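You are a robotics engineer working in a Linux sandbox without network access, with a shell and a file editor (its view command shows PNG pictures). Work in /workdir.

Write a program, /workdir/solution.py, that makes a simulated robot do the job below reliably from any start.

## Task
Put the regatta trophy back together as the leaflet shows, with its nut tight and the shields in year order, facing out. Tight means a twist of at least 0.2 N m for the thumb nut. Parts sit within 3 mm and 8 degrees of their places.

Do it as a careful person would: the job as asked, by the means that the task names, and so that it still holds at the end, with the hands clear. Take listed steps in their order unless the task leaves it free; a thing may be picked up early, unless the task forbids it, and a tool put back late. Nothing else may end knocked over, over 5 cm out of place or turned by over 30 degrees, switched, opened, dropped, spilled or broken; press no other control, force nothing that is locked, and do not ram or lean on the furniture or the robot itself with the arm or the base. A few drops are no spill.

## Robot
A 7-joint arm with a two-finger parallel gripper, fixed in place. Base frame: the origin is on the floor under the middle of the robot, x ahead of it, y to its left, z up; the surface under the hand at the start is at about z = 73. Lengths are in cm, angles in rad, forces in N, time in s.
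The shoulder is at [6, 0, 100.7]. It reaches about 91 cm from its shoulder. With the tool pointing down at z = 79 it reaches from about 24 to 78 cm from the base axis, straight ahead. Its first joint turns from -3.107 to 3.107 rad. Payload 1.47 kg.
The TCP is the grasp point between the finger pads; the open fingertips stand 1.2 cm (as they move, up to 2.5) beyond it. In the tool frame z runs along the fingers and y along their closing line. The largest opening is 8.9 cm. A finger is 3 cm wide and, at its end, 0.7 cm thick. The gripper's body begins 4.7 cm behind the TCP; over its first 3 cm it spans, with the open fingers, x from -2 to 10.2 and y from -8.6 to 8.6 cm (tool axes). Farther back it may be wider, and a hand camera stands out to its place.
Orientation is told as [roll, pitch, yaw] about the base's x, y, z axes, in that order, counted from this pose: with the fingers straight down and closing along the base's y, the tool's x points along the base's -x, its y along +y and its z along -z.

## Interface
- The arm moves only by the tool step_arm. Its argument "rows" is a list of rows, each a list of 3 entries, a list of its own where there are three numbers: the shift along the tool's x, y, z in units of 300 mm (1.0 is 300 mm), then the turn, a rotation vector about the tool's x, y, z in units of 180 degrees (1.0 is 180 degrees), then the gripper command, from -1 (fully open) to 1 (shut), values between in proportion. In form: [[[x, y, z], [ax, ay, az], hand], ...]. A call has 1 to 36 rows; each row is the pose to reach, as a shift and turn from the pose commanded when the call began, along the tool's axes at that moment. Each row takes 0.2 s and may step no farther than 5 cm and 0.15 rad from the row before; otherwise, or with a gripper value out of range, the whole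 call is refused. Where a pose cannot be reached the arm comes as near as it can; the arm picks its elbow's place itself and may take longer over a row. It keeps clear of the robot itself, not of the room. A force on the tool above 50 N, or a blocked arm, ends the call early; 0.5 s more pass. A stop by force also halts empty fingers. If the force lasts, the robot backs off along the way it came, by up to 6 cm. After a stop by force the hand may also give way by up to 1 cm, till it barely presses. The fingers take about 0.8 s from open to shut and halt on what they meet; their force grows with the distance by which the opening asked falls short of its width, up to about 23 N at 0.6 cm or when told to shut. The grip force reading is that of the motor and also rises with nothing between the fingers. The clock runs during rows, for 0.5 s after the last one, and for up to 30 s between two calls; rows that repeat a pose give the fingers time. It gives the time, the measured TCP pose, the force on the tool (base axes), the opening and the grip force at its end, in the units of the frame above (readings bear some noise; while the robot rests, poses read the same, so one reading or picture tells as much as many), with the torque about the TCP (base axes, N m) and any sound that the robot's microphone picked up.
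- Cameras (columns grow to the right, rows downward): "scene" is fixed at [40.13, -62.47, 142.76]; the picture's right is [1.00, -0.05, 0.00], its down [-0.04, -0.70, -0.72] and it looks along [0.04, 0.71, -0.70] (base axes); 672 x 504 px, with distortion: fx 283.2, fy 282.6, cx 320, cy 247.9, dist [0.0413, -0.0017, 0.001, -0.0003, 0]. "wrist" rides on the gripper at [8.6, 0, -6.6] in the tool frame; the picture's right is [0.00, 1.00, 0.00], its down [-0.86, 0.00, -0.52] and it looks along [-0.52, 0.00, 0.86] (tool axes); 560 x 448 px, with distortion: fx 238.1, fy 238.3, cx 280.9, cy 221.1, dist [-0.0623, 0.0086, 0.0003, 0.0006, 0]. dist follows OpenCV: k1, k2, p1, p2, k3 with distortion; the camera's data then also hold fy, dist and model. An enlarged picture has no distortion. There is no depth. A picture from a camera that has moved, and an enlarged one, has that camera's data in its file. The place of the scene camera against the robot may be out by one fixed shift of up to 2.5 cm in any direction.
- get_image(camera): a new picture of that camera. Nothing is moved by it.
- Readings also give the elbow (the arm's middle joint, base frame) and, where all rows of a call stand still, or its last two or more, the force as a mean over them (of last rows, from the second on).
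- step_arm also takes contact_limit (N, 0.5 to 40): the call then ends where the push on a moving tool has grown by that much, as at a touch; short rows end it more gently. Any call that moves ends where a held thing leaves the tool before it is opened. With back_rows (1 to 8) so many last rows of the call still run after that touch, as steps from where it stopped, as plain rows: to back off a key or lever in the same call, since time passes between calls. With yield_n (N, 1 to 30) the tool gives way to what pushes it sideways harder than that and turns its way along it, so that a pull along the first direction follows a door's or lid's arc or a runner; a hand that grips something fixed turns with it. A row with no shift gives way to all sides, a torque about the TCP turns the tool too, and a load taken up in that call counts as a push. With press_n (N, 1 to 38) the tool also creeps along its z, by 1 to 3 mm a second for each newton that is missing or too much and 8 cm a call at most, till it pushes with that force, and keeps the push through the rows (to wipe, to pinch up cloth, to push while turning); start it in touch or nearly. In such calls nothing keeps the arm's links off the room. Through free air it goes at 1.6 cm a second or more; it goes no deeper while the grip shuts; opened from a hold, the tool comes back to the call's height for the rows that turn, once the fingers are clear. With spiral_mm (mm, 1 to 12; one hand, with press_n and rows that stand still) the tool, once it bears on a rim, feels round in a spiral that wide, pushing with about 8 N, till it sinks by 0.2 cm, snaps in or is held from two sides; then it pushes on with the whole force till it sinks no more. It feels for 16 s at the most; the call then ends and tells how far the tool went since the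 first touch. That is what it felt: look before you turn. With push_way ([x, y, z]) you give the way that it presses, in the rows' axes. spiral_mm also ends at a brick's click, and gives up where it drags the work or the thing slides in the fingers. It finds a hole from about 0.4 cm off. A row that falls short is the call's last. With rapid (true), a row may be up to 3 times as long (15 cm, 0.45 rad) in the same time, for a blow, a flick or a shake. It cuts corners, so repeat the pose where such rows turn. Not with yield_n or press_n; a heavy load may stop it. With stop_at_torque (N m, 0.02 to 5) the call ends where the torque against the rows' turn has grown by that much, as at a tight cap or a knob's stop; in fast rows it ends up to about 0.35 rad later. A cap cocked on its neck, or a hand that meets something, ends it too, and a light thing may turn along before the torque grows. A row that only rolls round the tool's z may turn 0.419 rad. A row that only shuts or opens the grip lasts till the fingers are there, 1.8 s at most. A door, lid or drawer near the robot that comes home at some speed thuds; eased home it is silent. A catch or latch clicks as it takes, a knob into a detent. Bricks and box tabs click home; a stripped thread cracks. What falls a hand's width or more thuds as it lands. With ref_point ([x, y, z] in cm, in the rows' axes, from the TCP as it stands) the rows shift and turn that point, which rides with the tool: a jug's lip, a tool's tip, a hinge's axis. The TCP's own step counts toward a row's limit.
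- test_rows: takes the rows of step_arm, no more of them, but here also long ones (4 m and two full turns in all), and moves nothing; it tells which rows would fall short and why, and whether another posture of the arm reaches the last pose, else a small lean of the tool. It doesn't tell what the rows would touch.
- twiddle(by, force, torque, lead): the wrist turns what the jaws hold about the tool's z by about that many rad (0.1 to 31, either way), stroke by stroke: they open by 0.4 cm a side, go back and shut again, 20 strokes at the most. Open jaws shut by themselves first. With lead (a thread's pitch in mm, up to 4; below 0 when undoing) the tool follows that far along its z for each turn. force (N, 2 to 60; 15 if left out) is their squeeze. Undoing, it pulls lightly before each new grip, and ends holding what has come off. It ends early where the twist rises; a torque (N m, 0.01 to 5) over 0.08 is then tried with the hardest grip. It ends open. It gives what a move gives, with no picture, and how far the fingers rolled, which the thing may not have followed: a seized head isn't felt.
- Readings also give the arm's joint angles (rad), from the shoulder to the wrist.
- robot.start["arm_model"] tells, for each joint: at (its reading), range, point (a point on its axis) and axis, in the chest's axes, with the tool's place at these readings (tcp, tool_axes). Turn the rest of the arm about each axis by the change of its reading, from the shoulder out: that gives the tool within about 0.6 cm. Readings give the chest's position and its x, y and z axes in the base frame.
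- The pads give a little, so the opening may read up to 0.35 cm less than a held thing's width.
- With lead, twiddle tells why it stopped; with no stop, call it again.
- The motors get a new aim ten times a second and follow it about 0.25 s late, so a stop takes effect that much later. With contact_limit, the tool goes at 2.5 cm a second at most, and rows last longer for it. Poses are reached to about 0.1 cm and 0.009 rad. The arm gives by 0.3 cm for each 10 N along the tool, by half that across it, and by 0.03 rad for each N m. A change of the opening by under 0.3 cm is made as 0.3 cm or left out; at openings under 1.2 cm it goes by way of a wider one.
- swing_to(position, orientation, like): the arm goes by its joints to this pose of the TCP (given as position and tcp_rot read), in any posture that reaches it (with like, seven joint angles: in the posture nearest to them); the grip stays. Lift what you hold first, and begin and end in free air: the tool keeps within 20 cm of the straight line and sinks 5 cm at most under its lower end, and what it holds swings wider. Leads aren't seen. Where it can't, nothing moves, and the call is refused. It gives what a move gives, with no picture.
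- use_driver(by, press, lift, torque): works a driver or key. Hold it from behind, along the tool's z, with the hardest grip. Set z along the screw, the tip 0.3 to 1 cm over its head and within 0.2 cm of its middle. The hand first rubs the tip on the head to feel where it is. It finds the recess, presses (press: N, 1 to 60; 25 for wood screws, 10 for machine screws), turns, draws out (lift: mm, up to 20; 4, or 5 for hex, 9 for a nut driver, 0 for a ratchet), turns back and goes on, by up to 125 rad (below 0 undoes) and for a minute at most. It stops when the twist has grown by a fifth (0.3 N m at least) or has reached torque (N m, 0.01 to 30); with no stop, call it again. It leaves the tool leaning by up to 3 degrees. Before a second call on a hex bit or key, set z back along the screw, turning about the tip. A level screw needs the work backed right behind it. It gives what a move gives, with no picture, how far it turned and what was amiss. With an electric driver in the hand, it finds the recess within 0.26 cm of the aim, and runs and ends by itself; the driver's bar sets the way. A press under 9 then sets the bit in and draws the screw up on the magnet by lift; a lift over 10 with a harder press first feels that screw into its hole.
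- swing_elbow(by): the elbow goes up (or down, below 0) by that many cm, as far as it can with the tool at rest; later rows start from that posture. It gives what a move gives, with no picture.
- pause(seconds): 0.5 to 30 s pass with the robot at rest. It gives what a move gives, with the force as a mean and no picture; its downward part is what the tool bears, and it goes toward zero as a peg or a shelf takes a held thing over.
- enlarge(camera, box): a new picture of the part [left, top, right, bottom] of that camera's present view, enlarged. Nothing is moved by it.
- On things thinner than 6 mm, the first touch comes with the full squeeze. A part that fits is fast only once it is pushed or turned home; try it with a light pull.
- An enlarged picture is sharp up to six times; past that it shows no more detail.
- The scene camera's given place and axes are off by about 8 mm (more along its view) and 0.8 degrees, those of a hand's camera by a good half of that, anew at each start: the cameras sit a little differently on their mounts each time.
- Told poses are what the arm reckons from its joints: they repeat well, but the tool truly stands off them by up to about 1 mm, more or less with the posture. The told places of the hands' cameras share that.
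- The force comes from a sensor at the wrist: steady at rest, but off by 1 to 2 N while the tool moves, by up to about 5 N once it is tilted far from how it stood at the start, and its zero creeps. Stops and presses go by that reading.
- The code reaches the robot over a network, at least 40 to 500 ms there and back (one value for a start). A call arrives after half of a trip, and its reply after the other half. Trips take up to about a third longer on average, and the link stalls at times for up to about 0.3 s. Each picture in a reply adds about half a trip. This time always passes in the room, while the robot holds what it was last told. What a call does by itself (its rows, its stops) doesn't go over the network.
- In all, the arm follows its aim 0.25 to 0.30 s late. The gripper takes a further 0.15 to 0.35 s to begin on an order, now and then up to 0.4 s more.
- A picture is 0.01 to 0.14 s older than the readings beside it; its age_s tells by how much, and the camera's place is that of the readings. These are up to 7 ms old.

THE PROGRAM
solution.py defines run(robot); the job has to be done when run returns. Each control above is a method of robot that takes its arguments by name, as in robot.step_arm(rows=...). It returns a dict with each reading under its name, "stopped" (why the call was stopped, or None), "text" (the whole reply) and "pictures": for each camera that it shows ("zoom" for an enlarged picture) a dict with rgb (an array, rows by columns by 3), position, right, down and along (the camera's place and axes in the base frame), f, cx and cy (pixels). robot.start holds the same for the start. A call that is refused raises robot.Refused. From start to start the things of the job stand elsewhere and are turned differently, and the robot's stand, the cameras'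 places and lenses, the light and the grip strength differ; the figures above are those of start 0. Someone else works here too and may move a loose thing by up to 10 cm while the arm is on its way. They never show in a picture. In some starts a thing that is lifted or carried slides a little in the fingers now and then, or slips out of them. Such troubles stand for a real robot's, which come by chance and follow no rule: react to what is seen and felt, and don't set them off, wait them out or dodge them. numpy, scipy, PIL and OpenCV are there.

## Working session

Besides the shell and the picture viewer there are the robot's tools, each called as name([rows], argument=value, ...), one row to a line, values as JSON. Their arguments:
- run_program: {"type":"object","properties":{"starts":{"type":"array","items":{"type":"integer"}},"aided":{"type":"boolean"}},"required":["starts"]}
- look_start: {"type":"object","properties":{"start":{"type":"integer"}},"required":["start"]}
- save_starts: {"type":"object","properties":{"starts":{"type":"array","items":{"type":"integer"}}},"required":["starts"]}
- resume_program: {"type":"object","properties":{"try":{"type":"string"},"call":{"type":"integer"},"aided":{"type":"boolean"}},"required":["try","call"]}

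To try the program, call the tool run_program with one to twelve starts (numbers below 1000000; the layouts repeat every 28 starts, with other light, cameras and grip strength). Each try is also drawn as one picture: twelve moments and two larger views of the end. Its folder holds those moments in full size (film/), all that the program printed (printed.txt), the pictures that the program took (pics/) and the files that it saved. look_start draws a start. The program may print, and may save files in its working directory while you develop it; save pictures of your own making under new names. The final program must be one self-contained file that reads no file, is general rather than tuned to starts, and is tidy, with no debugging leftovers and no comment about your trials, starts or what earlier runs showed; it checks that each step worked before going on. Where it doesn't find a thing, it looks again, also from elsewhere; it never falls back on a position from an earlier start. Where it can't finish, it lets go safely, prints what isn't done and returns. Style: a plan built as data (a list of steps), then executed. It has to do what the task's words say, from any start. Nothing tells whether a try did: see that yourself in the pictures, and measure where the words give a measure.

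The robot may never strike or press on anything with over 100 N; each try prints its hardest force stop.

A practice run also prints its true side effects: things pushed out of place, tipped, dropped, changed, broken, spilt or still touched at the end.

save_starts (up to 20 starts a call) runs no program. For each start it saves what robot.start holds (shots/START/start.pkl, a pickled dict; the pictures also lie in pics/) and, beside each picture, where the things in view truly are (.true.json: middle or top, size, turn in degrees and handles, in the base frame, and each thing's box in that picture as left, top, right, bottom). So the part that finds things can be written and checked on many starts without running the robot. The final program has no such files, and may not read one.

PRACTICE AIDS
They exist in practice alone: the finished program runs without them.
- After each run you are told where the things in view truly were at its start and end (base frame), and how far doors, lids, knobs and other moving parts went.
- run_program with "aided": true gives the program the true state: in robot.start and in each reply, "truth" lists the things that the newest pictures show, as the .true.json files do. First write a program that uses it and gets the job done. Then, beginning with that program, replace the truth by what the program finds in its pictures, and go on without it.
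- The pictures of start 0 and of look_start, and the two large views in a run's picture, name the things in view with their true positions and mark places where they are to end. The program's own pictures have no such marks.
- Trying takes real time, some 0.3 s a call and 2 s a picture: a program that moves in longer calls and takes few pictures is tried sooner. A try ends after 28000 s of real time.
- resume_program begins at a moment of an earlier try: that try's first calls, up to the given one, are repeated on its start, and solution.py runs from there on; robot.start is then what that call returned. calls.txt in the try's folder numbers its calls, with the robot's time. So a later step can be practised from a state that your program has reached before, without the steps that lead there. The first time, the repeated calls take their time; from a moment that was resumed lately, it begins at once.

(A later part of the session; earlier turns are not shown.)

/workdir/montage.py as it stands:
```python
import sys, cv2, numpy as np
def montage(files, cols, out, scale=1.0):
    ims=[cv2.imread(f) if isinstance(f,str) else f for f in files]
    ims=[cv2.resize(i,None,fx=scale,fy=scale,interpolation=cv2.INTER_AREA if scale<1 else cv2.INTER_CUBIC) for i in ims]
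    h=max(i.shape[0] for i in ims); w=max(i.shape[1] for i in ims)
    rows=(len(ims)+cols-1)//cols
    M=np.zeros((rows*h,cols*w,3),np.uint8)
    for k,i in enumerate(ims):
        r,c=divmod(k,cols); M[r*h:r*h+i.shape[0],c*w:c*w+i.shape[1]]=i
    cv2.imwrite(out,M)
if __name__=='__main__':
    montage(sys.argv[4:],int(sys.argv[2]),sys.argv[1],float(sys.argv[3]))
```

```bash
cd /workdir && for s in 0 4 9 10 12; do echo == $s; grep -n "trying\|MISS\|REFUSED\|Stop\|Not done\|together\|END\|MOVED\|spiral\|Traceback\|heard" runs/017_start$s/printed.txt | cut -c1-200; done
```

```text
== 0
30:    step_arm c 79 [39.5, 39.61, 80.27] [0.3, -0.6, 0.0] w 0.38 spiral stopped in row 3: it sank and bears again, or is held from two sides;  
81:    step_arm c 188 [46.36, 33.89, 79.92] [0.0, 0.3, 0.1] w 0.38 spiral stopped in row 3: it sank and bears again, or is held from two sides;  
182:    step_arm c 403 [42.31, 44.23, 95.9] [-0.9, -0.4, 0.5] w 0.28 spiral stopped in row 3: it sank and bears again, or is held from two sides;  
184:   MOVED mainsail [43.7, 43.2, 92.6] [43.9, 42.9, 91.8] -38.0 -38.0 2 call 405
199:The trophy is together.
206:END c 445 t 942.2 cpu 97
== 4
82:    step_arm c 210 [53.91, 46.06, 79.92] [-0.3, 0.4, 0.2] w 0.39 spiral stopped in row 3: it sank and bears again, or is held from two sides;  
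172:    step_arm c 403 [49.72, 48.83, 91.26] [-0.6, 1.4, -1.5] w 1.01 spiral stopped in row 3: it sank and bears again, or is held from two sides;  
174:    step_arm c 405 [49.67, 49.07, 88.96] [-1.1, 0.0, -0.5] w 1.01 spiral stopped in row 3: it sank and bears again, or is held from two sides;  
188:  119_MISS_mainsail c 432 [0.26, 0.7] [0. 0. 0.] [0. 0. 0.] true-off [ 0.3  0.2 -0.1]
189:the mainsail is not where it was; trying again
206:The trophy is together.
213:END c 486 t 998.5 cpu 101
== 9
32:    step_arm c 88 [26.2, 43.13, 80.34] [-1.1, -0.6, 1.1] w 0.39 spiral stopped in row 3: it sank and bears again, or is held from two sides;  
45:the white shield has slid too far for this stance; trying again
53:    step_arm c 126 [40.32, 12.72, 79.44] [-0.5, -0.7, 0.4] w 0.39 spiral stopped in row 3: it sank and bears again, or is held from two sides;  
67:    step_arm c 153 [23.97, 45.52, 79.98] [-0.1, 0.1, -0.6] w 0.39 spiral stopped in row 3: it sank and bears again, or is held from two sides;  
93:    step_arm c 209 [29.46, 39.61, 79.99] [-0.3, -0.2, 0.3] w 0.39 spiral stopped in row 3: it sank and bears again, or is held from two sides;  
173:the thumb nut has slipped out of the fingers; trying again
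179:   REFUSED swing_to it found no way there; nothing moved
180:refused: it found no way there; nothing moved; trying again
185:   MOVED thumb nut [-4.6, 55.8, 73.7] [-5.7, 55.3, 73.7] 18.0 45.0 180 call 424
186:the thumb nut is not between the fingers; trying again
196:   REFUSED swing_to it found no way there; nothing moved
197:refused: it found no way there; nothing moved; trying again
209:   REFUSED swing_to it found no way there; nothing moved
210:refused: it found no way there; nothing moved; trying again
213:   REFUSED swing_to it found no way there; nothing moved
214:refused: it found no way there; nothing moved; trying again
270:    step_arm c 601 [26.49, 50.17, 96.19] [-0.5, 2.8, 4.7] w 0.29 spiral  
272:the hand did not get there: None; trying again
276:The trophy is together.
283:END c 634 t 1315.7 cpu 119
== 10
4:   MOVED red plug [56.0, 22.2, 73.6] [56.0, 33.8, 73.6] -90.0 -90.0 90 call 25
5:   MOVED red plug [56.0, 33.8, 73.6] [56.0, 22.2, 73.6] -90.0 -90.0 90 call 26
34:    step_arm c 88 [64.75, -23.03, 80.28] [-0.1, 0.2, 0.7] w 0.39 spiral stopped in row 3: it sank and bears again, or is held from two sides;  
48:    step_arm c 118 [63.85, -26.86, 79.98] [0.5, -0.5, 0.3] w 0.39 spiral stopped in row 3: it sank and bears again, or is held from two sides;  
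86:    step_arm c 200 [66.24, -14.57, 79.87] [0.2, -1.1, 1.2] w 0.39 spiral stopped in row 3: it sank and bears again, or is held from two sides;  
115:no free way for the arm; trying again
197:   REFUSED swing_to it found no way there; nothing moved
198:refused: it found no way there; nothing moved; trying again
201:   REFUSED swing_to it found no way there; nothing moved
202:refused: it found no way there; nothing moved; trying again
205:   REFUSED swing_to it found no way there; nothing moved
206:refused: it found no way there; nothing moved; trying again
209:   REFUSED swing_to it found no way there; nothing moved
210:refused: it found no way there; nothing moved; trying again
213:   REFUSED swing_to it found no way there; nothing moved
214:refused: it found no way there; nothing moved; trying again
217:   REFUSED swing_to it found no way there; nothing moved
218:refused: it found no way there; nothing moved; trying again
221:   REFUSED swing_to it found no way there; nothing moved
222:refused: it found no way there; nothing moved; trying again
230:    step_arm c 458 [58.26, -28.27, 95.93] [-0.7, -3.1, 6.9] w 0.29 spiral  
232:    step_arm c 460 [58.35, -27.82, 95.9] [-1.2, -1.6, 5.5] w 0.29 spiral  
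234:    step_arm c 462 [58.42, -28.03, 95.83] [1.3, -0.4, 5.7] w 0.29 spiral  
236:the jib does not go in; trying again
239:no free way for the arm; trying again
242:no free way for the arm; trying again
243:Stopping: too many attempts have failed.
245:   REFUSED swing_to it found no way there; nothing moved
248:Not done: jib.
255:END c 476 t 970.7 cpu 102
== 12
70:    step_arm c 181 [34.26, 37.69, 79.95] [-0.5, -0.7, 1.3] w 0.4 spiral stopped in row 3: it sank and bears again, or is held from two sides;  
206:The trophy is together.
213:END c 483 t 1070.8 cpu 99
```

```bash
cd /workdir && for s in 0 4 9 10 12; do echo == $s; grep -n "   face" runs/017_start$s/printed.txt | cut -c1-200; done; python - <<'EOF'
import cv2,numpy as np,glob
from montage import montage
fs=[f'runs/017_start{s}/front.png' for s in (0,4,9,10,12)]
for s in (12,13): fs+=sorted(glob.glob(f'runs/017_start{s}/*conf_strip.jpg'))[:2]
montage(fs,3,'tmp/v.png',1.0)
EOF
```

```text
== 0
14:   face [-11.2   0.1   2. ] [([0.15, -0.17], 0.2), ([0.53, -1.35], 0.067)]
15:   face [-5.6 -0.1  2. ] [([-0.27, -0.88], 0.207), ([0.53, -1.48], 0.066)]
16:   face [-0.   0.1  2. ] [([0.36, -2.06], 0.241), ([0.51, -1.47], 0.062)]
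17:   face [5.6 0.  2. ] [([1.05, -0.52], 0.176), ([0.49, -1.35], 0.062)]
18:   face [11.2  0.   2. ] [([0.02, 0.34], 0.152), ([0.45, -1.19], 0.063)]
201:   face [-8.5 -4.6  3.4] [([1.32, -0.3], 0.145)]
202:   face [-4.2 -4.5  3.4] [([0.1, -0.15], 0.373)]
203:   face [ 0.  -4.5  3.4] [([-0.21, 0.49], 0.359)]
204:   face [ 4.2 -4.5  3.4] [([0.32, -2.2], 0.332)]
205:   face [ 8.4 -4.5  3.4] [([-0.57, -0.75], 0.275)]
== 4
18:   face [-11.2   0.1   2. ] [([0.54, -1.41], -0.067), ([0.06, 0.26], -0.175)]
19:   face [-5.6  0.1  2. ] [([0.57, -1.74], -0.062), ([1.02, -0.57], -0.135)]
20:   face [0.  0.1 2. ] [([0.55, -1.62], -0.064), ([0.35, -2.17], -0.123)]
21:   face [ 5.6 -0.   2. ] [([0.58, -1.77], -0.058), ([-0.29, -0.9], -0.166)]
22:   face [11.2 -0.1  2. ] [([0.6, -1.75], -0.063), ([0.14, -0.22], -0.107)]
208:   face [-8.4 -4.5  3.4] [([1.62, -0.3], 0.15)]
209:   face [-4.2 -4.5  3.4] [([0.13, -0.2], 0.202)]
210:   face [-0.  -4.6  3.4] [([-0.49, 0.52], 0.289)]
211:   face [ 4.2 -4.5  3.4] [([0.35, -2.58], 0.163)]
212:   face [ 8.4 -4.6  3.4] [([-0.84, -1.01], 0.215)]
== 9
16:   face [-11.2  -0.1   2. ] [([0.2, -0.25], 0.115), ([0.66, -1.75], 0.064)]
17:   face [-5.6  0.1  2. ] [([0.12, -0.83], 0.07), ([0.66, -1.91], 0.067)]
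18:   face [0.  0.1 2. ] [([0.39, -1.5], 0.107), ([0.65, -1.89], 0.055)]
19:   face [5.6 0.1 2. ] [([0.93, -0.65], 0.08), ([0.66, -1.82], 0.054)]
20:   face [11.2  0.1  2. ] [([0.25, 0.1], 0.077), ([0.64, -1.7], 0.059)]
278:   face [-8.4 -4.6  3.4] [([1.68, -0.41], 0.209)]
279:   face [-4.2 -4.5  3.4] [([0.21, -0.27], 0.39)]
280:   face [-0.  -4.5  3.4] [([-0.3, 0.48], 0.328)]
281:   face [ 4.2 -4.5  3.4] [([0.37, -2.58], 0.276)]
282:   face [ 8.4 -4.5  3.4] [([-0.81, -1.03], 0.289)]
== 10
18:   face [-11.2   0.1   2. ] [([0.17, -0.16], 0.249), ([0.64, -1.63], 0.058)]
19:   face [-5.6 -0.1  2. ] [([-0.23, -0.8], 0.244), ([0.65, -1.75], 0.058)]
20:   face [0.  0.1 2. ] [([0.36, -1.92], 0.255), ([0.61, -1.66], 0.063)]
21:   face [5.6 0.1 2. ] [([1.16, -0.42], 0.246), ([0.61, -1.66], 0.062)]
22:   face [11.2  0.1  2. ] [([0.04, 0.41], 0.261), ([0.52, -1.19], 0.056)]
250:   face [-8.4 -4.6  3.4] [None]
251:   face [-4.2 -4.5  3.4] [([0.12, -0.1], 0.256)]
252:   face [ 0.  -4.5  3.4] [([0.03, 0.52], 0.218)]
253:   face [ 4.2 -4.5  3.4] [([0.37, -2.22], 0.152)]
254:   face [ 8.4 -4.6  3.4] [([-0.48, -0.88], 0.246)]
== 12
18:   face [-11.2  -0.1   2. ] [([0.25, -0.22], 0.051), ([0.63, -1.63], 0.066)]
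19:   face [-5.6  0.   2. ] [([0.15, -0.71], 0.002), ([0.63, -1.7], 0.063)]
20:   face [-0.   0.1  2. ] [([0.4, -1.14], 0.05), ([0.61, -1.66], 0.063)]
21:   face [5.6 0.  2. ] [([0.93, -0.47], -0.163), ([0.62, -1.71], 0.064)]
22:   face [11.2  0.1  2. ] [([0.26, 0.07], -0.03), ([0.59, -1.42], 0.064)]
208:   face [-8.4 -4.6  3.4] [([0.65, -1.41], -0.069)]
209:   face [-4.2 -4.5  3.4] [([0.16, -0.14], 0.317)]
210:   face [ 0.  -4.5  3.4] [([-0.19, 0.52], 0.164)]
211:   face [ 4.2 -4.6  3.4] [([0.39, -1.98], -0.256)]
212:   face [ 8.4 -4.5  3.4] [([-0.78, -0.94], 0.233)]
```

View /workdir/tmp/v.png

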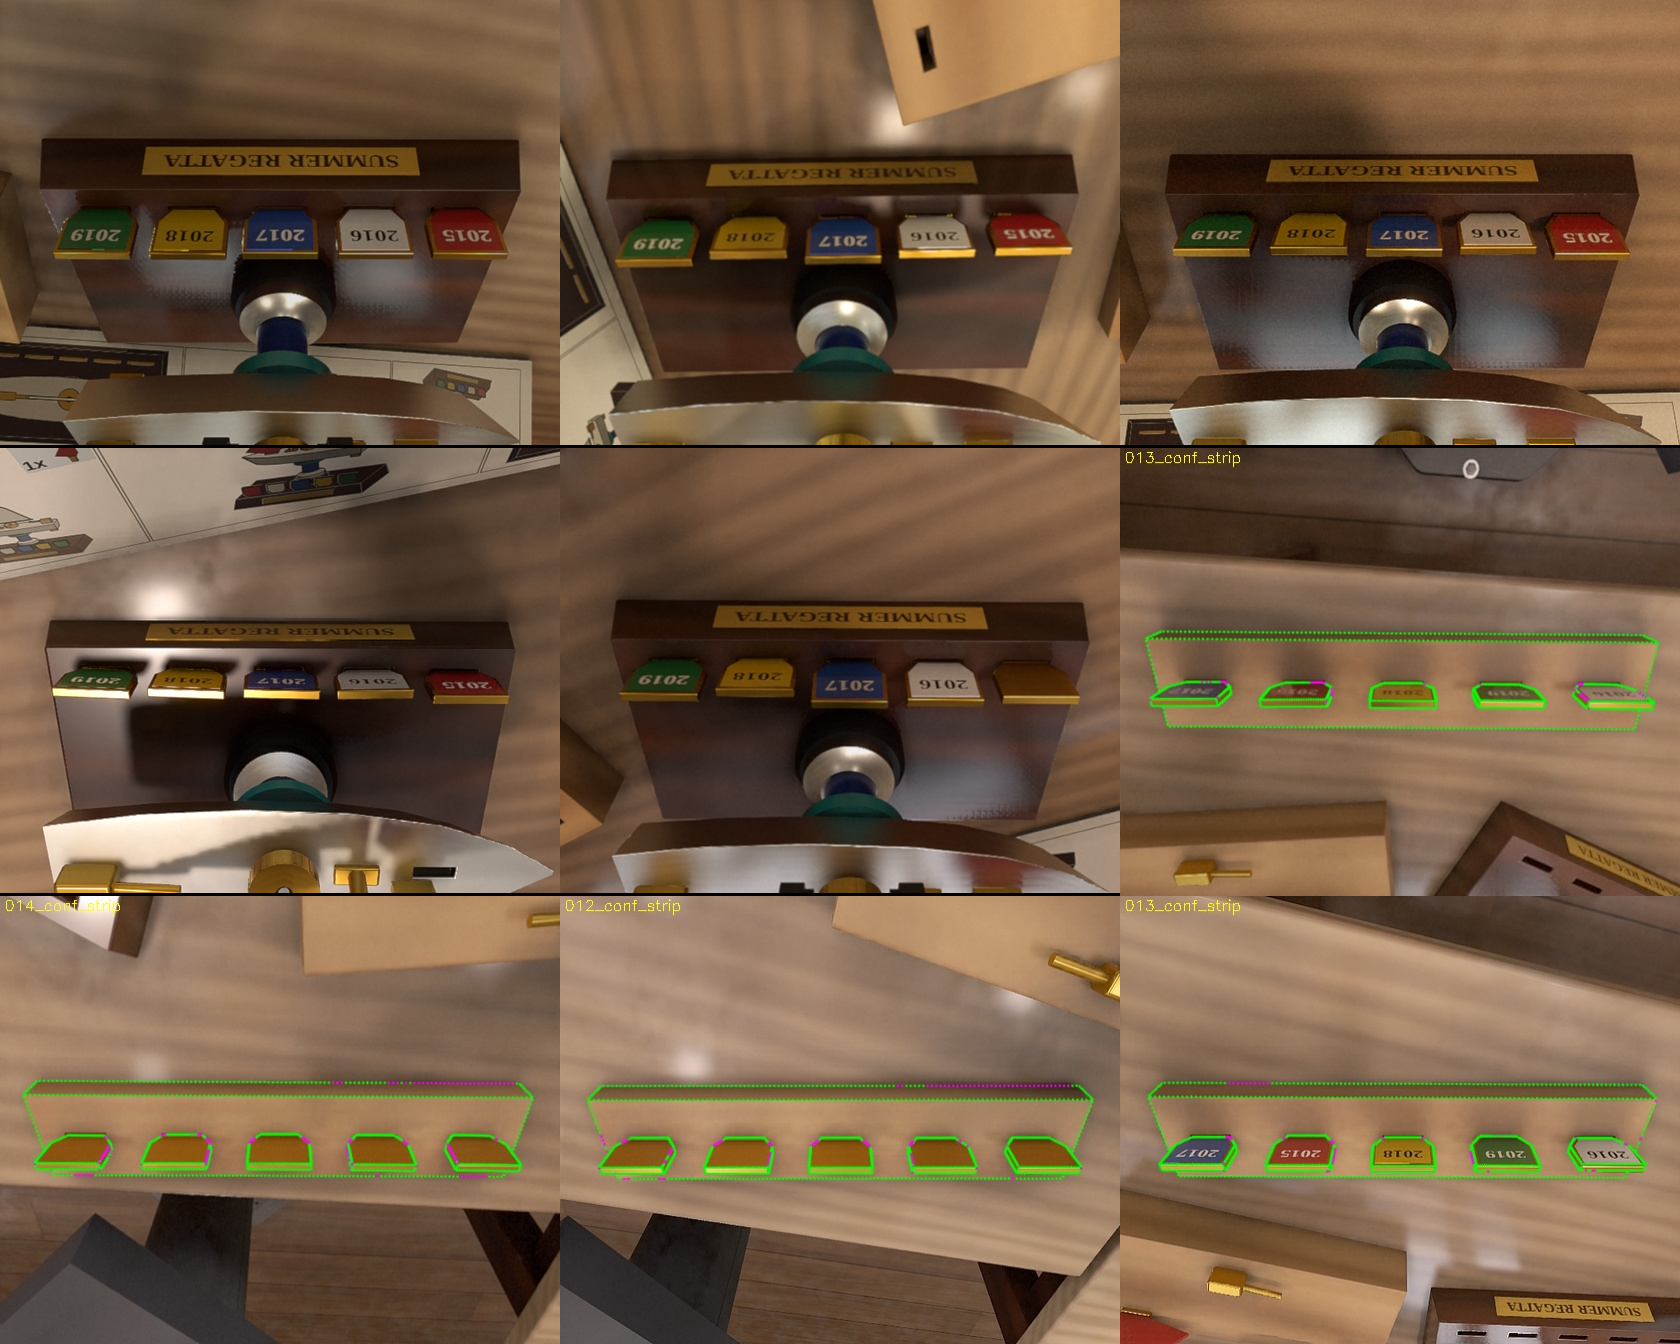

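```bash
cd /workdir && sed -n '180,248p' runs/017_start10/printed.txt | cut -c1-200; echo ======; sed -n '36,70p;165,277p' runs/017_start9/printed.txt | cut -c1-200
```

```text
  grip w 0.3 lean 15 cost 0.27 rise 9.0 [-0.7  0.8  0.   1.  -0.1  1.1  0.5]
  110_conf_mainsail c 401 [0.74, 0.83] [0.01 0.04 0.  ] [-0.3  0.1  0.2] true-off [ 0.2 -0.3 -0.1]
  111_conf_mainsail c 404 [0.74, 0.8] [-0.    0.05  0.01] [-0.   0.2  0.1] true-off [ 0.2 -0.2 -0.1]
  112_held_mainsail c 407 [0.72] [0. 0. 0.] [0. 0. 0.] w0.52 home [0.15 0.11 0.26] [-0.  -1.   0.6] true-off [ 0.2 -0.   0.2]
  spot hull [-2.9  0.   2.6] 1.0 short 0.0 lean 17 cost 0.34 rise 9.0 [-0.5  0.5  0.   1.1  0.3  1.6 -1.9]
  113_conf_plinth c 410 [0.79]  true-off [ 0.   0.  -0.1]
  114_held_mainsail c 410 [0.78] [0. 0. 0.] [0. 0. 0.] w0.52 home [0.12 0.03 0.28] [-0.6 -0.6  0.3] true-off [0.  0.2 0.2]
  115_conf_plinth c 413 [0.82]  true-off [ 0.1  0.1 -0.1]
  116_held_mainsail c 413 [0.76] [ 0.01  0.01 -0.01] [-0.2 -0.2 -0.2] w0.52 home [0.12 0.03 0.28] [-0.6 -0.6  0.3] true-off [0.1 0.2 0.1]
   inserted [-0.03 -0.01 -0.01] [0.6, -0.9, -0.2]
  117_conf_mainsail c 419 [0.81, 0.78] [0.02 0.05 0.1 ] [-0.3 -0.8 -0.2] true-off [ 0.   0.3 -0.3]
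jib c 419 t 837.2 cpu 91
  grip w 0.3 lean 45 cost 0.8 rise 7.5 [-0.7  1.1  0.   0.8 -0.5  0.6  0.7]
  118_conf_jib c 426 [0.87, 0.85] [ 0.06  0.08 -0.01] [0.  0.1 0.1] true-off [ 0.1  0.  -0. ]
  119_conf_jib c 429 [0.93, 0.89] [ 0.06  0.01 -0.01] [-0.7 -0.  -0.9] true-off [ 0.1  0.  -0. ]
  120_held_jib c 432 [0.75] [0. 0. 0.] [0. 0. 0.] w0.29 home [-0.51  0.    0.45] [-0.1 -5.  -1.1] true-off [ 0.3 -0.2  0.6]
  spot hull [-6.   0.   2.6] 1.0 short 0.0 lean 49 cost 2.18 rise 10.5 [-0.9  1.   0.4  0.5  0.5  2.  -1.8]
   REFUSED swing_to it found no way there; nothing moved
refused: it found no way there; nothing moved; trying again
jib c 435 t 863.9 cpu 94
  spot hull [-6.   0.   2.6] 1.0 short 0.0 lean 49 cost 2.27 rise 10.5 [-1.   1.1  0.8  0.5  0.2  2.  -1.7]
   REFUSED swing_to it found no way there; nothing moved
refused: it found no way there; nothing moved; trying again
jib c 437 t 865.8 cpu 94
  spot hull [-6.   0.   2.6] 1.0 short 0.0 lean 49 cost 2.43 rise 10.5 [-1.   1.1  1.2  0.5 -0.1  2.  -1.7]
   REFUSED swing_to it found no way there; nothing moved
refused: it found no way there; nothing moved; trying again
jib c 439 t 868.1 cpu 95
  spot hull [-6.   0.   2.6] 1.0 short 0.0 lean 49 cost 1.52 rise 9.0 [-0.8  0.9  0.   0.6  0.8  2.  -2. ]
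   REFUSED swing_to it found no way there; nothing moved
refused: it found no way there; nothing moved; trying again
jib c 441 t 869.3 cpu 95
  spot hull [-6.   0.   2.6] 1.0 short 0.0 lean 49 cost 1.63 rise 9.0 [-0.9  1.   0.4  0.6  0.5  2.  -1.9]
   REFUSED swing_to it found no way there; nothing moved
refused: it found no way there; nothing moved; trying again
jib c 443 t 870.8 cpu 95
  spot hull [-6.   0.   2.6] 1.0 short 0.0 lean 49 cost 1.8 rise 9.0 [-1.1  1.   0.8  0.7  0.2  1.9 -1.8]
   REFUSED swing_to it found no way there; nothing moved
refused: it found no way there; nothing moved; trying again
jib c 445 t 872.2 cpu 96
  spot hull [-6.   0.   2.6] 1.0 short 0.0 lean 49 cost 1.82 rise 9.0 [-0.7  1.  -0.4  0.6  1.1  2.1 -2. ]
   REFUSED swing_to it found no way there; nothing moved
refused: it found no way there; nothing moved; trying again
jib c 447 t 875.8 cpu 97
  spot hull [-6.   0.   2.6] 1.0 short 0.0 lean 49 cost 1.97 rise 9.0 [-1.1  1.1  1.2  0.7 -0.1  1.9 -1.7]
  121_conf_plinth c 451 [0.83]  true-off [-0.1 -0.  -0. ]
  122_held_jib c 451 [0.85] [-0.04 -0.   -0.02] [ 0.1 -0.1  1.4] w0.29 home [-0.51  0.    0.45] [-0.1 -5.  -1.1] true-off [0.1 0.3 0.7]
  123_conf_plinth c 454 [0.83]  true-off [-0.1 -0.  -0. ]
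  124_held_jib c 454 [0.73] [-0.02  0.05 -0.03] [-0.1 -0.   1.5] w0.29 home [-0.51  0.    0.45] [-0.1 -5.  -1.1] true-off [0.1 0.3 0.7]
    step_arm c 457 [58.47, -28.32, 95.96] [-0.8, -0.5, 0.7] w 0.29  stopped in row 5: the force on the tool changed by as much as was aske 
    step_arm c 458 [58.26, -28.27, 95.93] [-0.7, -3.1, 6.9] w 0.29 spiral  
    step_arm c 459 [58.3, -28.14, 95.94] [-0.5, -1.2, 1.2] w 0.29  stopped in row 4: the force on the tool changed by as much as was aske 
    step_arm c 460 [58.35, -27.82, 95.9] [-1.2, -1.6, 5.5] w 0.29 spiral  
    step_arm c 461 [58.41, -27.73, 95.91] [-1.2, -1.1, 1.1] w 0.29  stopped in row 4: the force on the tool changed by as much as was aske 
    step_arm c 462 [58.42, -28.03, 95.83] [1.3, -0.4, 5.7] w 0.29 spiral  
   inserted [0.36 0.07 1.24] [1.3, -0.4, 5.7]
the jib does not go in; trying again
jib c 463 t 949.8 cpu 99
  spot hull [-6.   0.   2.6] 1.0 short 0.0 lean 50 cost 2.19 rise 9.0 [-0.6  1.1 -0.8  0.5  1.4  2.2 -2.1]
no free way for the arm; trying again
jib c 464 t 951.2 cpu 100
  spot hull [-6.   0.   2.6] 1.0 short 0.0 lean 50 cost 2.36 rise 9.0 [-0.6  1.1 -1.2  0.5  1.8  2.3 -2.1]
no free way for the arm; trying again
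Stopping: too many attempts have failed.
  spot block [8.  3.  4.4] 1.0 short 0.0 lean 50 cost 1.0 rise 6.0 [-0.8  1.1  0.   0.9 -0.7  0.4  0.9]
   REFUSED swing_to it found no way there; nothing moved
refused: it found no way there; nothing moved
    step_arm c 467 [58.16, -27.77, 95.9] [-1.1, -0.7, 1.4] w 0.29  stopped in row 23: the force on the tool changed by as much as was ask 
Not done: jib.
======
  grip w 0.4 lean 0 cost 0.03 rise 4.5 [ 1.  -0.3  0.   2.8  0.   0.7 -1.5]
  022_conf_white c 100 [0.83, 0.85] [-0.02 -0.03 -0.01] [-0.7  0.6 -0.1] true-off [ 0.  -0.  -0.1]
  023_conf_white c 103 [0.91, 0.83] [-0.   -0.05  0.  ] [-0.9  0.2 -0.4] true-off [ 0.  -0.  -0.1]
  024_held_white c 106 [0.88] [-0.04  0.01  0.03] [ 0.6 -0.1 -0.8] w0.39 true-off [ 0.  -0.  -0.2]
  spot plinth [-4.2 -4.5  3.4] 1.0 short 0.0 lean 1 cost 0.03 rise 4.5 [ 1.2  0.2  0.   2.1  0.   0.8 -1.1]
  025_conf_plinth c 111 [0.83]  true-off [-0.  -0.  -0.1]
  026_held_white c 111 [0.81] [0. 0. 0.] [0. 0. 0.] w0.39 home [ 0.02 -0.    0.68] [ -0.1 -10.9  -0.1] true-off [-0.2  0.3  0.1]
  027_conf_plinth c 114 [0.78]  true-off [-0.  -0.  -0.1]
  028_held_white c 114 [0.79] [ 0.02 -0.02  0.03] [-0.1  0.4 -0. ] w0.39 home [ 0.02 -0.    0.68] [ -0.1 -10.9  -0.1] true-off [-0.2  0.2  0.2]
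the white shield has slid too far for this stance; trying again
white shield c 115 t 215.6 cpu 40
  spot strip [11.2  0.   2. ] 1.0 short 0.0 lean 11 cost 0.21 rise 4.5 [ 0.4 -0.2  0.   2.7 -0.3  0.6  1.3]
  029_conf_strip c 120 [0.84]  true-off [ 0.   0.  -0.2]
  030_held_white c 120 [0.74] [0.02 0.06 0.02] [ 0.   0.1 -0.5] w0.39 home [ 0.02 -0.    0.68] [ -0.1 -10.9  -0.1] true-off [ 0.3 -0.2 -0.2]
  031_conf_strip c 123 [0.85]  true-off [ 0.1  0.  -0.2]
  032_held_white c 123 [0.83] [0.05 0.12 0.02] [ 0.2 -0.  -1.1] w0.39 home [ 0.02 -0.    0.68] [ -0.1 -10.9  -0.1] true-off [ 0.3 -0.2 -0.2]
    step_arm c 125 [40.33, 12.26, 80.36] [-1.3, -0.3, 0.4] w 0.39  stopped in row 8: the force on the tool changed by as much as was aske 
    step_arm c 126 [40.32, 12.72, 79.44] [-0.5, -0.7, 0.4] w 0.39 spiral stopped in row 3: it sank and bears again, or is held from two sides;  
   inserted [ 0.29 -0.32  0.14] [-1.3, -1.0, 2.8]
  033_conf_white c 130 [0.72, 0.61] [ 0.17  0.1  -0.16] [0.6 0.3 0.5] true-off [ 0.5 -0.   0.2]
white shield c 130 t 248.1 cpu 41
  grip w 0.4 lean -3 cost 0.08 rise 4.5 [ 0.3 -0.1  0.   2.6  0.1  0.7  0.9]
  034_conf_white c 135 [0.68, 0.84] [-0.01  0.11 -0.  ] [0.4 1.  1.4] true-off [ 0.3  0.2 -0.1]
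  035_conf_white c 138 [0.57, 0.84] [-0.03  0.04 -0.01] [-1.5 -1.6 -0. ] true-off [ 0.2  0.2 -0.1]
  036_held_white c 141 [0.88] [-0.13  0.09 -0.01] [ 0.5  0.5 -1.3] w0.39 home [ 0.17  0.   -0.01] [ 0.  -2.5  0. ] true-off [ 0.1 -0.1 -0.1]
  spot plinth [-4.2 -4.5  3.4] 1.0 short 0.0 lean 2 cost 0.16 rise 6.0 [ 1.2  0.2  0.   2.1  0.   0.8 -1.1]
  037_conf_plinth c 147 [0.84]  true-off [ 0.  -0.  -0.1]
  038_held_white c 147 [0.79] [-0.03 -0.02  0.  ] [-0.   0.  -0.4] w0.39 home [ 0.17  0.   -0.01] [ 0.  -2.5  0. ] true-off [-0.   0.  -0.1]
  039_conf_plinth c 150 [0.79]  true-off [ 0.  -0.  -0.1]
  040_held_white c 150 [0.78] [-0.07 -0.03 -0.02] [-0.3  0.3 -0.2] w0.39 home [ 0.17  0.   -0.01] [ 0.  -2.5  0. ] true-off [ 0.   0.1 -0.1]
    step_arm c 152 [24.02, 45.72, 80.91] [-0.1, -0.7, -0.8] w 0.39  stopped in row 8: the force on the tool changed by as much as was aske 
    step_arm c 153 [23.97, 45.52, 79.98] [-0.1, 0.1, -0.6] w 0.39 spiral stopped in row 3: it sank and bears again, or is held from two sides;  
   inserted [0.17 0.01 0.12] [-1.2, -0.3, 1.9]
  041_conf_white c 157 [0.93, 0.84] [-0.04 -0.1   0.08] [-1.   0.8 -0.5] true-off [ 0.1 -0.  -0.2]
red shield c 157 t 295.6 cpu 43
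  104_held_hull c 371 [0.88] [ 0.05 -0.03 -0.01] [ 0.1  0.1 -0.3] w5.51 true-off [ 0.1 -0.  -0.2]
   inserted [-0.02 -0.01  0.17] [-0.6, 0.4, -0.3]
  105_conf_hull c 377 [0.94, 0.77] [-0.01 -0.02  0.11] [ 0.5  0.1 -0.3] true-off [ 0.1 -0.1 -0.1]
thumb nut c 377 t 690.0 cpu 79
  grip w 2.7 lean 0 cost 0.02 rise 4.5 [ 1.7  0.6  0.   1.6 -0.   0.9 -1. ]
  106_conf_thumb c 384 [0.9]  true-off [ 0.   0.  -0.2]
  107_conf_thumb c 387 [0.95]  true-off [ 0.1  0.  -0.2]
    step_arm c 389 [-4.33, 59.82, 80.5] [-0.3, 0.8, -0.9] w 0.0  stopped in row 6: the held thing left the tool; the commanded pose is  
the thumb nut has slipped out of the fingers; trying again
  108_rank_thumb c 399 [0.87] [((0.87), -4.6, 55.9, 74.4, (-1.0), None), ((0.79), -4.6, 55.9, 73.0, (1.0), None), ((0.49), -0.6, 82.0, 74.4, (-1.0), None)] true-off [ 0.  -0.1  0. ]
  109_rank_thumb c 408 [0.83] [((0.9), -4.6, 55.9, 74.4, (-1.0), None), ((0.81), -4.6, 55.9, 73.0, (1.0), None)] true-off [ 0.  -0.1  0. ]
  single_out thumb nut True [-4.6 55.9 74.5] [ 0.  0. -1.]
thumb nut c 408 t 746.8 cpu 83
  grip w 2.7 lean 55 cost 1.01 rise 4.5 [ 2.1  0.7  0.   1.7 -1.1  1.2  2.4]
   REFUSED swing_to it found no way there; nothing moved
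refused: it found no way there; nothing moved; trying again
thumb nut c 413 t 756.9 cpu 85
  grip w 2.7 lean 55 cost 1.01 rise 4.5 [ 1.4  1.   0.   1.3  0.8  1.6 -2.4]
  110_conf_thumb c 420 [0.88]  true-off [ 0.  -0.1 -0.1]
  111_conf_thumb c 423 [0.93]  true-off [ 0.  -0.1 -0.1]
   MOVED thumb nut [-4.6, 55.8, 73.7] [-5.7, 55.3, 73.7] 18.0 45.0 180 call 424
the thumb nut is not between the fingers; trying again
  112_rank_thumb c 435 [0.86] [((0.86), -5.8, 55.3, 74.4, (-1.0), None), ((0.77), -5.8, 55.3, 73.0, (1.0), None), ((0.43), -3.7, 75.7, 74.4, (0.0), None)]
  113_rank_thumb c 444 [0.85] [((0.9), -5.8, 55.3, 74.4, (-1.0), None), ((0.79), -5.8, 55.3, 73.0, (1.0), None)]
  single_out thumb nut True [-5.8 55.3 74.5] [ 0.  0. -1.]
thumb nut c 444 t 813.2 cpu 88
  grip w 2.7 lean 55 cost 1.01 rise 4.5 [ 1.4  0.9  0.   1.3  0.8  1.5 -2.4]
  114_conf_thumb c 451 [0.89] 
  115_conf_thumb c 454 [0.94] 
  116_held_thumb c 457 [0.93] [ 0.03  0.02 -0.04] [-0.3  0.7 -0.3] w2.47 true-off [ 0.  -0.1 -0.2]
  spot None [-0.5 49.3 74.4] 0.0 short 0.0 lean -35 cost 0.73 rise 4.5 [ 2.   0.5  0.   1.9 -0.6  1.1 -0.8]
   REFUSED swing_to it found no way there; nothing moved
refused: it found no way there; nothing moved; trying again
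thumb nut c 461 t 838.6 cpu 91
  spot None [-0.4 49.  74.4] 0.0 short 0.0 lean -35 cost 0.74 rise 4.5 [ 1.9  0.3  0.   2.2 -1.   0.8 -1. ]
  117_held_thumb c 464 [0.88] [0. 0. 0.] [0. 0. 0.] w2.47 true-off [ 0.1 -0.  -0.2]
    step_arm c 465 [-1.46, 48.27, 76.01] [-1.9, 1.0, 0.7] w 2.47  stopped in row 22: the force on the tool changed by as much as was ask 
  118_conf_thumb c 468 [0.86]  true-off [ 0.1  0.  -0.2]
thumb nut c 468 t 851.5 cpu 91
  grip w 2.7 lean -35 cost 0.72 rise 4.5 [1.4 0.6 0.  1.7 0.5 1.3 0.7]
  119_conf_thumb c 475 [0.88]  true-off [ 0.1  0.  -0.2]
  120_conf_thumb c 478 [0.88]  true-off [-0.  -0.  -0.3]
  121_held_thumb c 481 [0.91] [ 0.05 -0.02 -0.02] [ 0.1 -0.1 -0.1] w2.52 true-off [-0.1 -0.1 -0.2]
  spot None [ 0.2 49.3 73. ] 1.0 short 0.0 lean 55 cost 1.09 rise 4.5 [ 2.1  0.5  0.   2.1 -1.1  1.1  2.5]
   REFUSED swing_to it found no way there; nothing moved
refused: it found no way there; nothing moved; trying again
thumb nut c 485 t 877.5 cpu 94
  spot None [ 0.2 49.3 73. ] 1.0 short 0.0 lean 55 cost 1.09 rise 4.5 [ 2.1  0.7  0.   1.7 -0.8  1.4  2.5]
   REFUSED swing_to it found no way there; nothing moved
refused: it found no way there; nothing moved; trying again
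thumb nut c 487 t 880.0 cpu 95
  spot None [ 0.2 49.3 73. ] 1.0 short 0.0 lean 55 cost 1.09 rise 4.5 [ 1.3  0.4  0.   2.2  1.4  1.  -2.5]
  122_held_thumb c 491 [0.93] [0.22 0.01 0.11] [-0.1  1.2 -0.3] w2.52 true-off [ 0.1 -0.  -0.2]
    step_arm c 492 [2.04, 48.59, 75.77] [0.7, 2.2, -0.1] w 2.52  stopped in row 20: the force on the tool changed by as much as was ask 
  123_conf_thumb c 495 [0.85]  true-off [ 0.1 -0.  -0.1]
thumb nut c 495 t 898.2 cpu 96
  grip w 2.7 lean 0 cost 0.02 rise 4.5 [ 1.7  0.3  0.   2.1 -0.   0.7  0.9]
  124_conf_thumb c 503 [0.89]  true-off [ 0.1  0.  -0.1]
  125_conf_thumb c 506 [0.93]  true-off [ 0.1  0.  -0.1]
  126_held_thumb c 509 [0.94] [ 0.02 -0.05 -0.01] [ 0.5 -0.3 -0. ] w2.68 true-off [ 0.1  0.  -0.2]
  spot plinth [ 0.   0.7 13.2] 1.0 short 0.0 lean 1 cost 0.3 rise 4.5 [ 1.1  0.2  0.   1.9  0.   1.  -0.8]
  127_conf_plinth c 513 [0.85]  true-off [ 0.  -0.1 -0.1]
  128_held_thumb c 513 [0.88] [ 0.06 -0.04  0.07] [ 0.2 -0.1  0. ] w2.68 true-off [ 0.  -0.  -0.1]
  129_conf_plinth c 516 [0.8]  true-off [ 0.   0.  -0.1]
  130_held_thumb c 516 [0.93] [ 0.06 -0.01  0.01] [ 0.2 -0.3 -0. ] w2.68 true-off [ 0.   0.  -0.2]
    step_arm c 518 [30.59, 46.1, 89.8] [-0.9, 0.9, -0.3] w 2.68  stopped in row 12: the force on the tool changed by as much as was ask 
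    twiddle c 519 [30.53, 46.13, 89.44] [-0.7, 1.1, -0.2] w 4.08   
    twiddle c 520 [30.57, 46.27, 89.25] [-0.7, 1.2, -0.1] w 4.08   
    twiddle c 521 [30.54, 46.23, 89.24] [-0.3, 0.9, -0.1] w 4.03  the twist at the wrist rose to the torque asked for 
  131_conf_thumb c 524 [0.95, 0.8] [-0.07 -0.06  0.13] [-0.   0.4  0.2] true-off [ 0.1  0.  -0.2]
rudder c 524 t 1097.6 cpu 101
  grip w 1.0 lean 0 cost 0.36 rise 6.0 [ 0.5  0.1  0.   2.3  0.   0.8 -1.7]
  132_conf_rudder c 532 [0.86, 0.82] [0.04 0.01 0.01] [-1.2  1.1  0.6] true-off [ 0.1  0.  -0.1]
  133_conf_rudder c 535 [0.87, 0.86] [0.02 0.05 0.02] [0.2 0.6 0.3] true-off [-0.   0.  -0.1]
  134_held_rudder c 538 [0.81] [-0.12 -0.05  0.16] [ 0.1 -0.8  0.1] w0.99 true-off [-0.   0.1  0.1]
  spot hull [7.6 0.  2.6] 1.0 short 0.0 lean 2 cost 0.07 rise 6.0 [ 0.9  0.1  0.   2.   0.   1.  -1.4]
  135_conf_plinth c 543 [0.86]  true-off [ 0.  -0.  -0.1]
  136_held_rudder c 543 [0.78] [-0.   -0.01  0.01] [-0.  -0.4 -0. ] w0.99 true-off [ 0.   0.1 -0.1]
  137_conf_plinth c 546 [0.83]  true-off [ 0.  -0.  -0.1]
  138_held_rudder c 546 [0.78] [-0.02 -0.03  0.04] [ 0.3 -0.3  0. ] w0.99 true-off [-0.  0.  0.]
   inserted [ 0.08 -0.02  0.08] [1.2, -0.8, 0.7]
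  139_conf_rudder c 552 [0.85, 0.86] [-0.1  -0.04  0.1 ] [0.5 3.  0.2] true-off [ 0.2 -0.2 -0.3]
mainsail c 552 t 1144.8 cpu 105
  grip w 0.3 lean 0 cost 0.03 rise 9.0 [ 0.7  0.1  0.   1.9 -0.   1.1 -1.5]
  140_conf_mainsail c 557 [0.77, 0.89] [0.09 0.09 0.  ] [ 0.1 -0.1 -0.1] true-off [ 0.2 -0.2 -0.1]
  141_conf_mainsail c 560 [0.81, 0.89] [ 0.03  0.08 -0.01] [-0.1  0.8  0.3] true-off [ 0.2 -0.2 -0. ]
  142_held_mainsail c 563 [0.74] [-0.1  -0.04 -0.01] [-0.1 -0.6 -0.6] w0.29 true-off [ 0.  -0.1  0. ]
  spot hull [-2.9  0.   2.6] 1.0 short 0.0 lean 1 cost 0.03 rise 9.0 [ 1.1  0.2  0.   1.6 -0.   1.4 -1.2]
  143_conf_plinth c 567 [0.88]  true-off [ 0.  -0.  -0.1]
  144_held_mainsail c 567 [0.77] [-0.06 -0.03 -0.01] [-0.1 -0.4 -0.6] w0.29 true-off [ 0.1 -0.1  0. ]
  145_conf_plinth c 570 [0.87]  true-off [ 0.  -0.  -0.1]
  146_held_mainsail c 570 [0.81] [-0.05 -0.02 -0.04] [-0.1 -0.5 -0.4] w0.29 true-off [ 0.1 -0.1 -0. ]
   inserted [ 0.01  0.02 -0.02] [0.2, 0.7, -1.1]
  147_conf_mainsail c 576 [0.78, 0.85] [ 0.04 -0.04 -0.06] [-0.  -0.4 -0.7] true-off [ 0.2 -0.2 -0.1]
jib c 576 t 1189.6 cpu 109
  grip w 0.3 lean 0 cost 0.04 rise 4.5 [ 0.4  0.2  0.   1.9 -0.   1.  -1.8]
  148_conf_jib c 582 [0.9, 0.87] [0.04 0.03 0.  ] [-0.4  0.2 -0.3] true-off [ 0.1  0.1 -0. ]
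  149_conf_jib c 585 [0.9, 0.83] [0.02 0.03 0.  ] [-0.5  0.7 -0.4] true-off [ 0.1  0.1 -0. ]
  150_held_jib c 588 [0.79] [-0.02 -0.01 -0.01] [ 0.3 -0.3 -0.4] w0.29 true-off [ 0.  0. -0.]
  spot hull [-6.   0.   2.6] 1.0 short 0.0 lean 1 cost 0.03 rise 15.0 [ 1.2  0.3  0.   1.3 -0.   1.6 -1.1]
  151_conf_plinth c 595 [0.85]  true-off [ 0. -0. -0.]
  152_held_jib c 595 [0.75] [0.03 0.   0.02] [ 0.4  0.5 -0.6] w0.29 true-off [ 0.   0.1 -0.3]
  153_conf_plinth c 598 [0.8]  true-off [ 0.1 -0.  -0.1]
  154_held_jib c 598 [0.78] [0.03 0.03 0.02] [ 0.5  0.4 -0.4] w0.29 true-off [ 0.1 -0.1 -0.3]
    step_arm c 600 [26.53, 50.48, 98.41] [-0.5, 0.7, 0.2] w 0.29  stopped in row 7: the force on the tool changed by as much as was aske 
    step_arm c 601 [26.49, 50.17, 96.19] [-0.5, 2.8, 4.7] w 0.29 spiral  
   inserted [ 0.09 -0.02  0.21] [-0.7, 1.2, 7.9]
the hand did not get there: None; trying again
  155_conf_plinth c 612 [0.81]  true-off [ 0. -0. -0.]
  156_conf_red c 621 [0.74, 0.72] [-0.   -0.07  0.03] [ 0.9 -0.3 -0.2] true-off [ 0.2  0.1 -0.1]
  157_conf_mainsail c 629 [0.56, 0.85] [ 0.03 -0.02 -0.01] [0.4 0.1 0. ] true-off [ 0.3 -0.1 -0.1]
The trophy is together.
  158_conf_plinth c 634 [0.79]  true-off [-0.  -0.1 -0.1]
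```

```bash
cd /workdir && python - <<'EOF'
import glob
from montage import montage
d='runs/017_start10/'
fs=[glob.glob(d+f'{n}_*.jpg')[0] for n in (119,120,122,124,112,116)]
montage(fs,3,'tmp/v.png',1.1)
EOF
cat t7.py | head -40; cat t9.py
```

```text
from lib import *
def setup(s):
    tr,raw=truth_of(s); job=Job(FakeRobot(s)); th=job.things
    if 'leaflet' not in tr:
        y=-np.pi/4 if tr['plinth'][1,3]>0 else -np.pi/2; tr['leaflet']=upright(*tr['plinth'][:3,3],y)@upright(0,21)
    miss=[n for n in LOOSE if n not in tr]
    for n in LOOSE: th[n].put(tr.get(n,upright(-50,-50,TABLE))); job.scout.enter(th[n])
    job.scout.furniture.put(np.eye(4),th['leaflet']); job.arm.bounds[1:]=[job.scout.furniture]
    return job,miss
if __name__=='__main__':
  for s in range(int(sys.argv[1]),28,2):
    job,miss=setup(s); out=[]; t0=time.time(); rng=np.random.default_rng(s)
    for sh,slot in zip(job.scout.shields,rng.permutation(5)): sh.put(STRIP_SLOTS[slot]@(HALF_TURN if rng.random()<0.5 else np.eye(4)),job.things['strip'])
    for step in PLAN:
        part=job.things[step.part]; base=job.things[step.base]
        if step.part not in miss:
          try:
            grip,st=job.choose_grip(step); word=''
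            for k,spots in enumerate(job.spots(step)):
                for least in GAPS:
                    c,pl,spot=job.best_spot(part,spots,grip.tool,grip.width,least)
                    if pl: break
                if pl: break
            gp=job.arm.clearance(st.tool,opening(grip.width),skip=part,most=1.0)
            out.append(f"{step.part[:3]} {st.cost:.1f}/{c:.1f}"+(f" TIER{k}" if k else '')+(' TIGHT' if least<0 or gp<0.2 else '')+(f' short{spot.short:.1f}' if spot.short else '')+(' EDGE' if grip.cost==1 else ''))
          except Trouble as e: out.append(f'{step.part[:3]} NONE')
        part.put(step.seat,base)
    print(s,miss or '',' '.join(out),round(time.time()-t0),flush=True)
from t7 import *
def why(arm,T,width,part):
    if awkwardness(T)==np.inf: return 'awk'
    out=[]
    for nm,sh,sp in (('G',GRIPPER,0.5),('F',fingers(round(width,1)),0)):
        for t in arm.bounds+arm.things:
            if t is not part:
                d=distance_between(sh,T,t.shape,t.pose,2)-sp
                if d<0.2: out.append(f'{nm}:{t.name}{d:.1f}')
    for r in (0,4.5):
        e=[]
        for sw in (0,0.4,-0.4,0.8,-0.8):
            q=arm.linkage.solve(raised(T,r),sw); e.append((arm.linkage.ease(q),q))
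        b=max(e,key=lambda x:x[0]); out.append(f'ease{b[0]:.2f}'+(f'(el{b[1][3]:.2f} wr{b[1][5]:.2f} cl{arm.clearance(raised(T,r),width,None,b[1],part):.1f})' if b[1] is not None else ''))
    return ' '.join(out)
if __name__=='__main__':
  for a in sys.argv[1:]:
    s,name=a.split(':'); job,_=setup(int(s)); print('==',a)
    for step in PLAN:
        part=job.things[step.part]; base=job.things[step.base]
        if step.part==name: break
        part.put(step.seat,base)
    for i,g in enumerate(part.kind.grips):
        if g.cost>0: continue
        print(i,'lean',round(np.degrees(np.arcsin(g.tool[0,2]))),'cam',np.sign(g.tool[0,0]),'| pick',why(job.arm,part.pose@g.tool,opening(g.width),part),'| place',why(job.arm,base.pose@step.seat@g.tool,opening(g.width),part))
```

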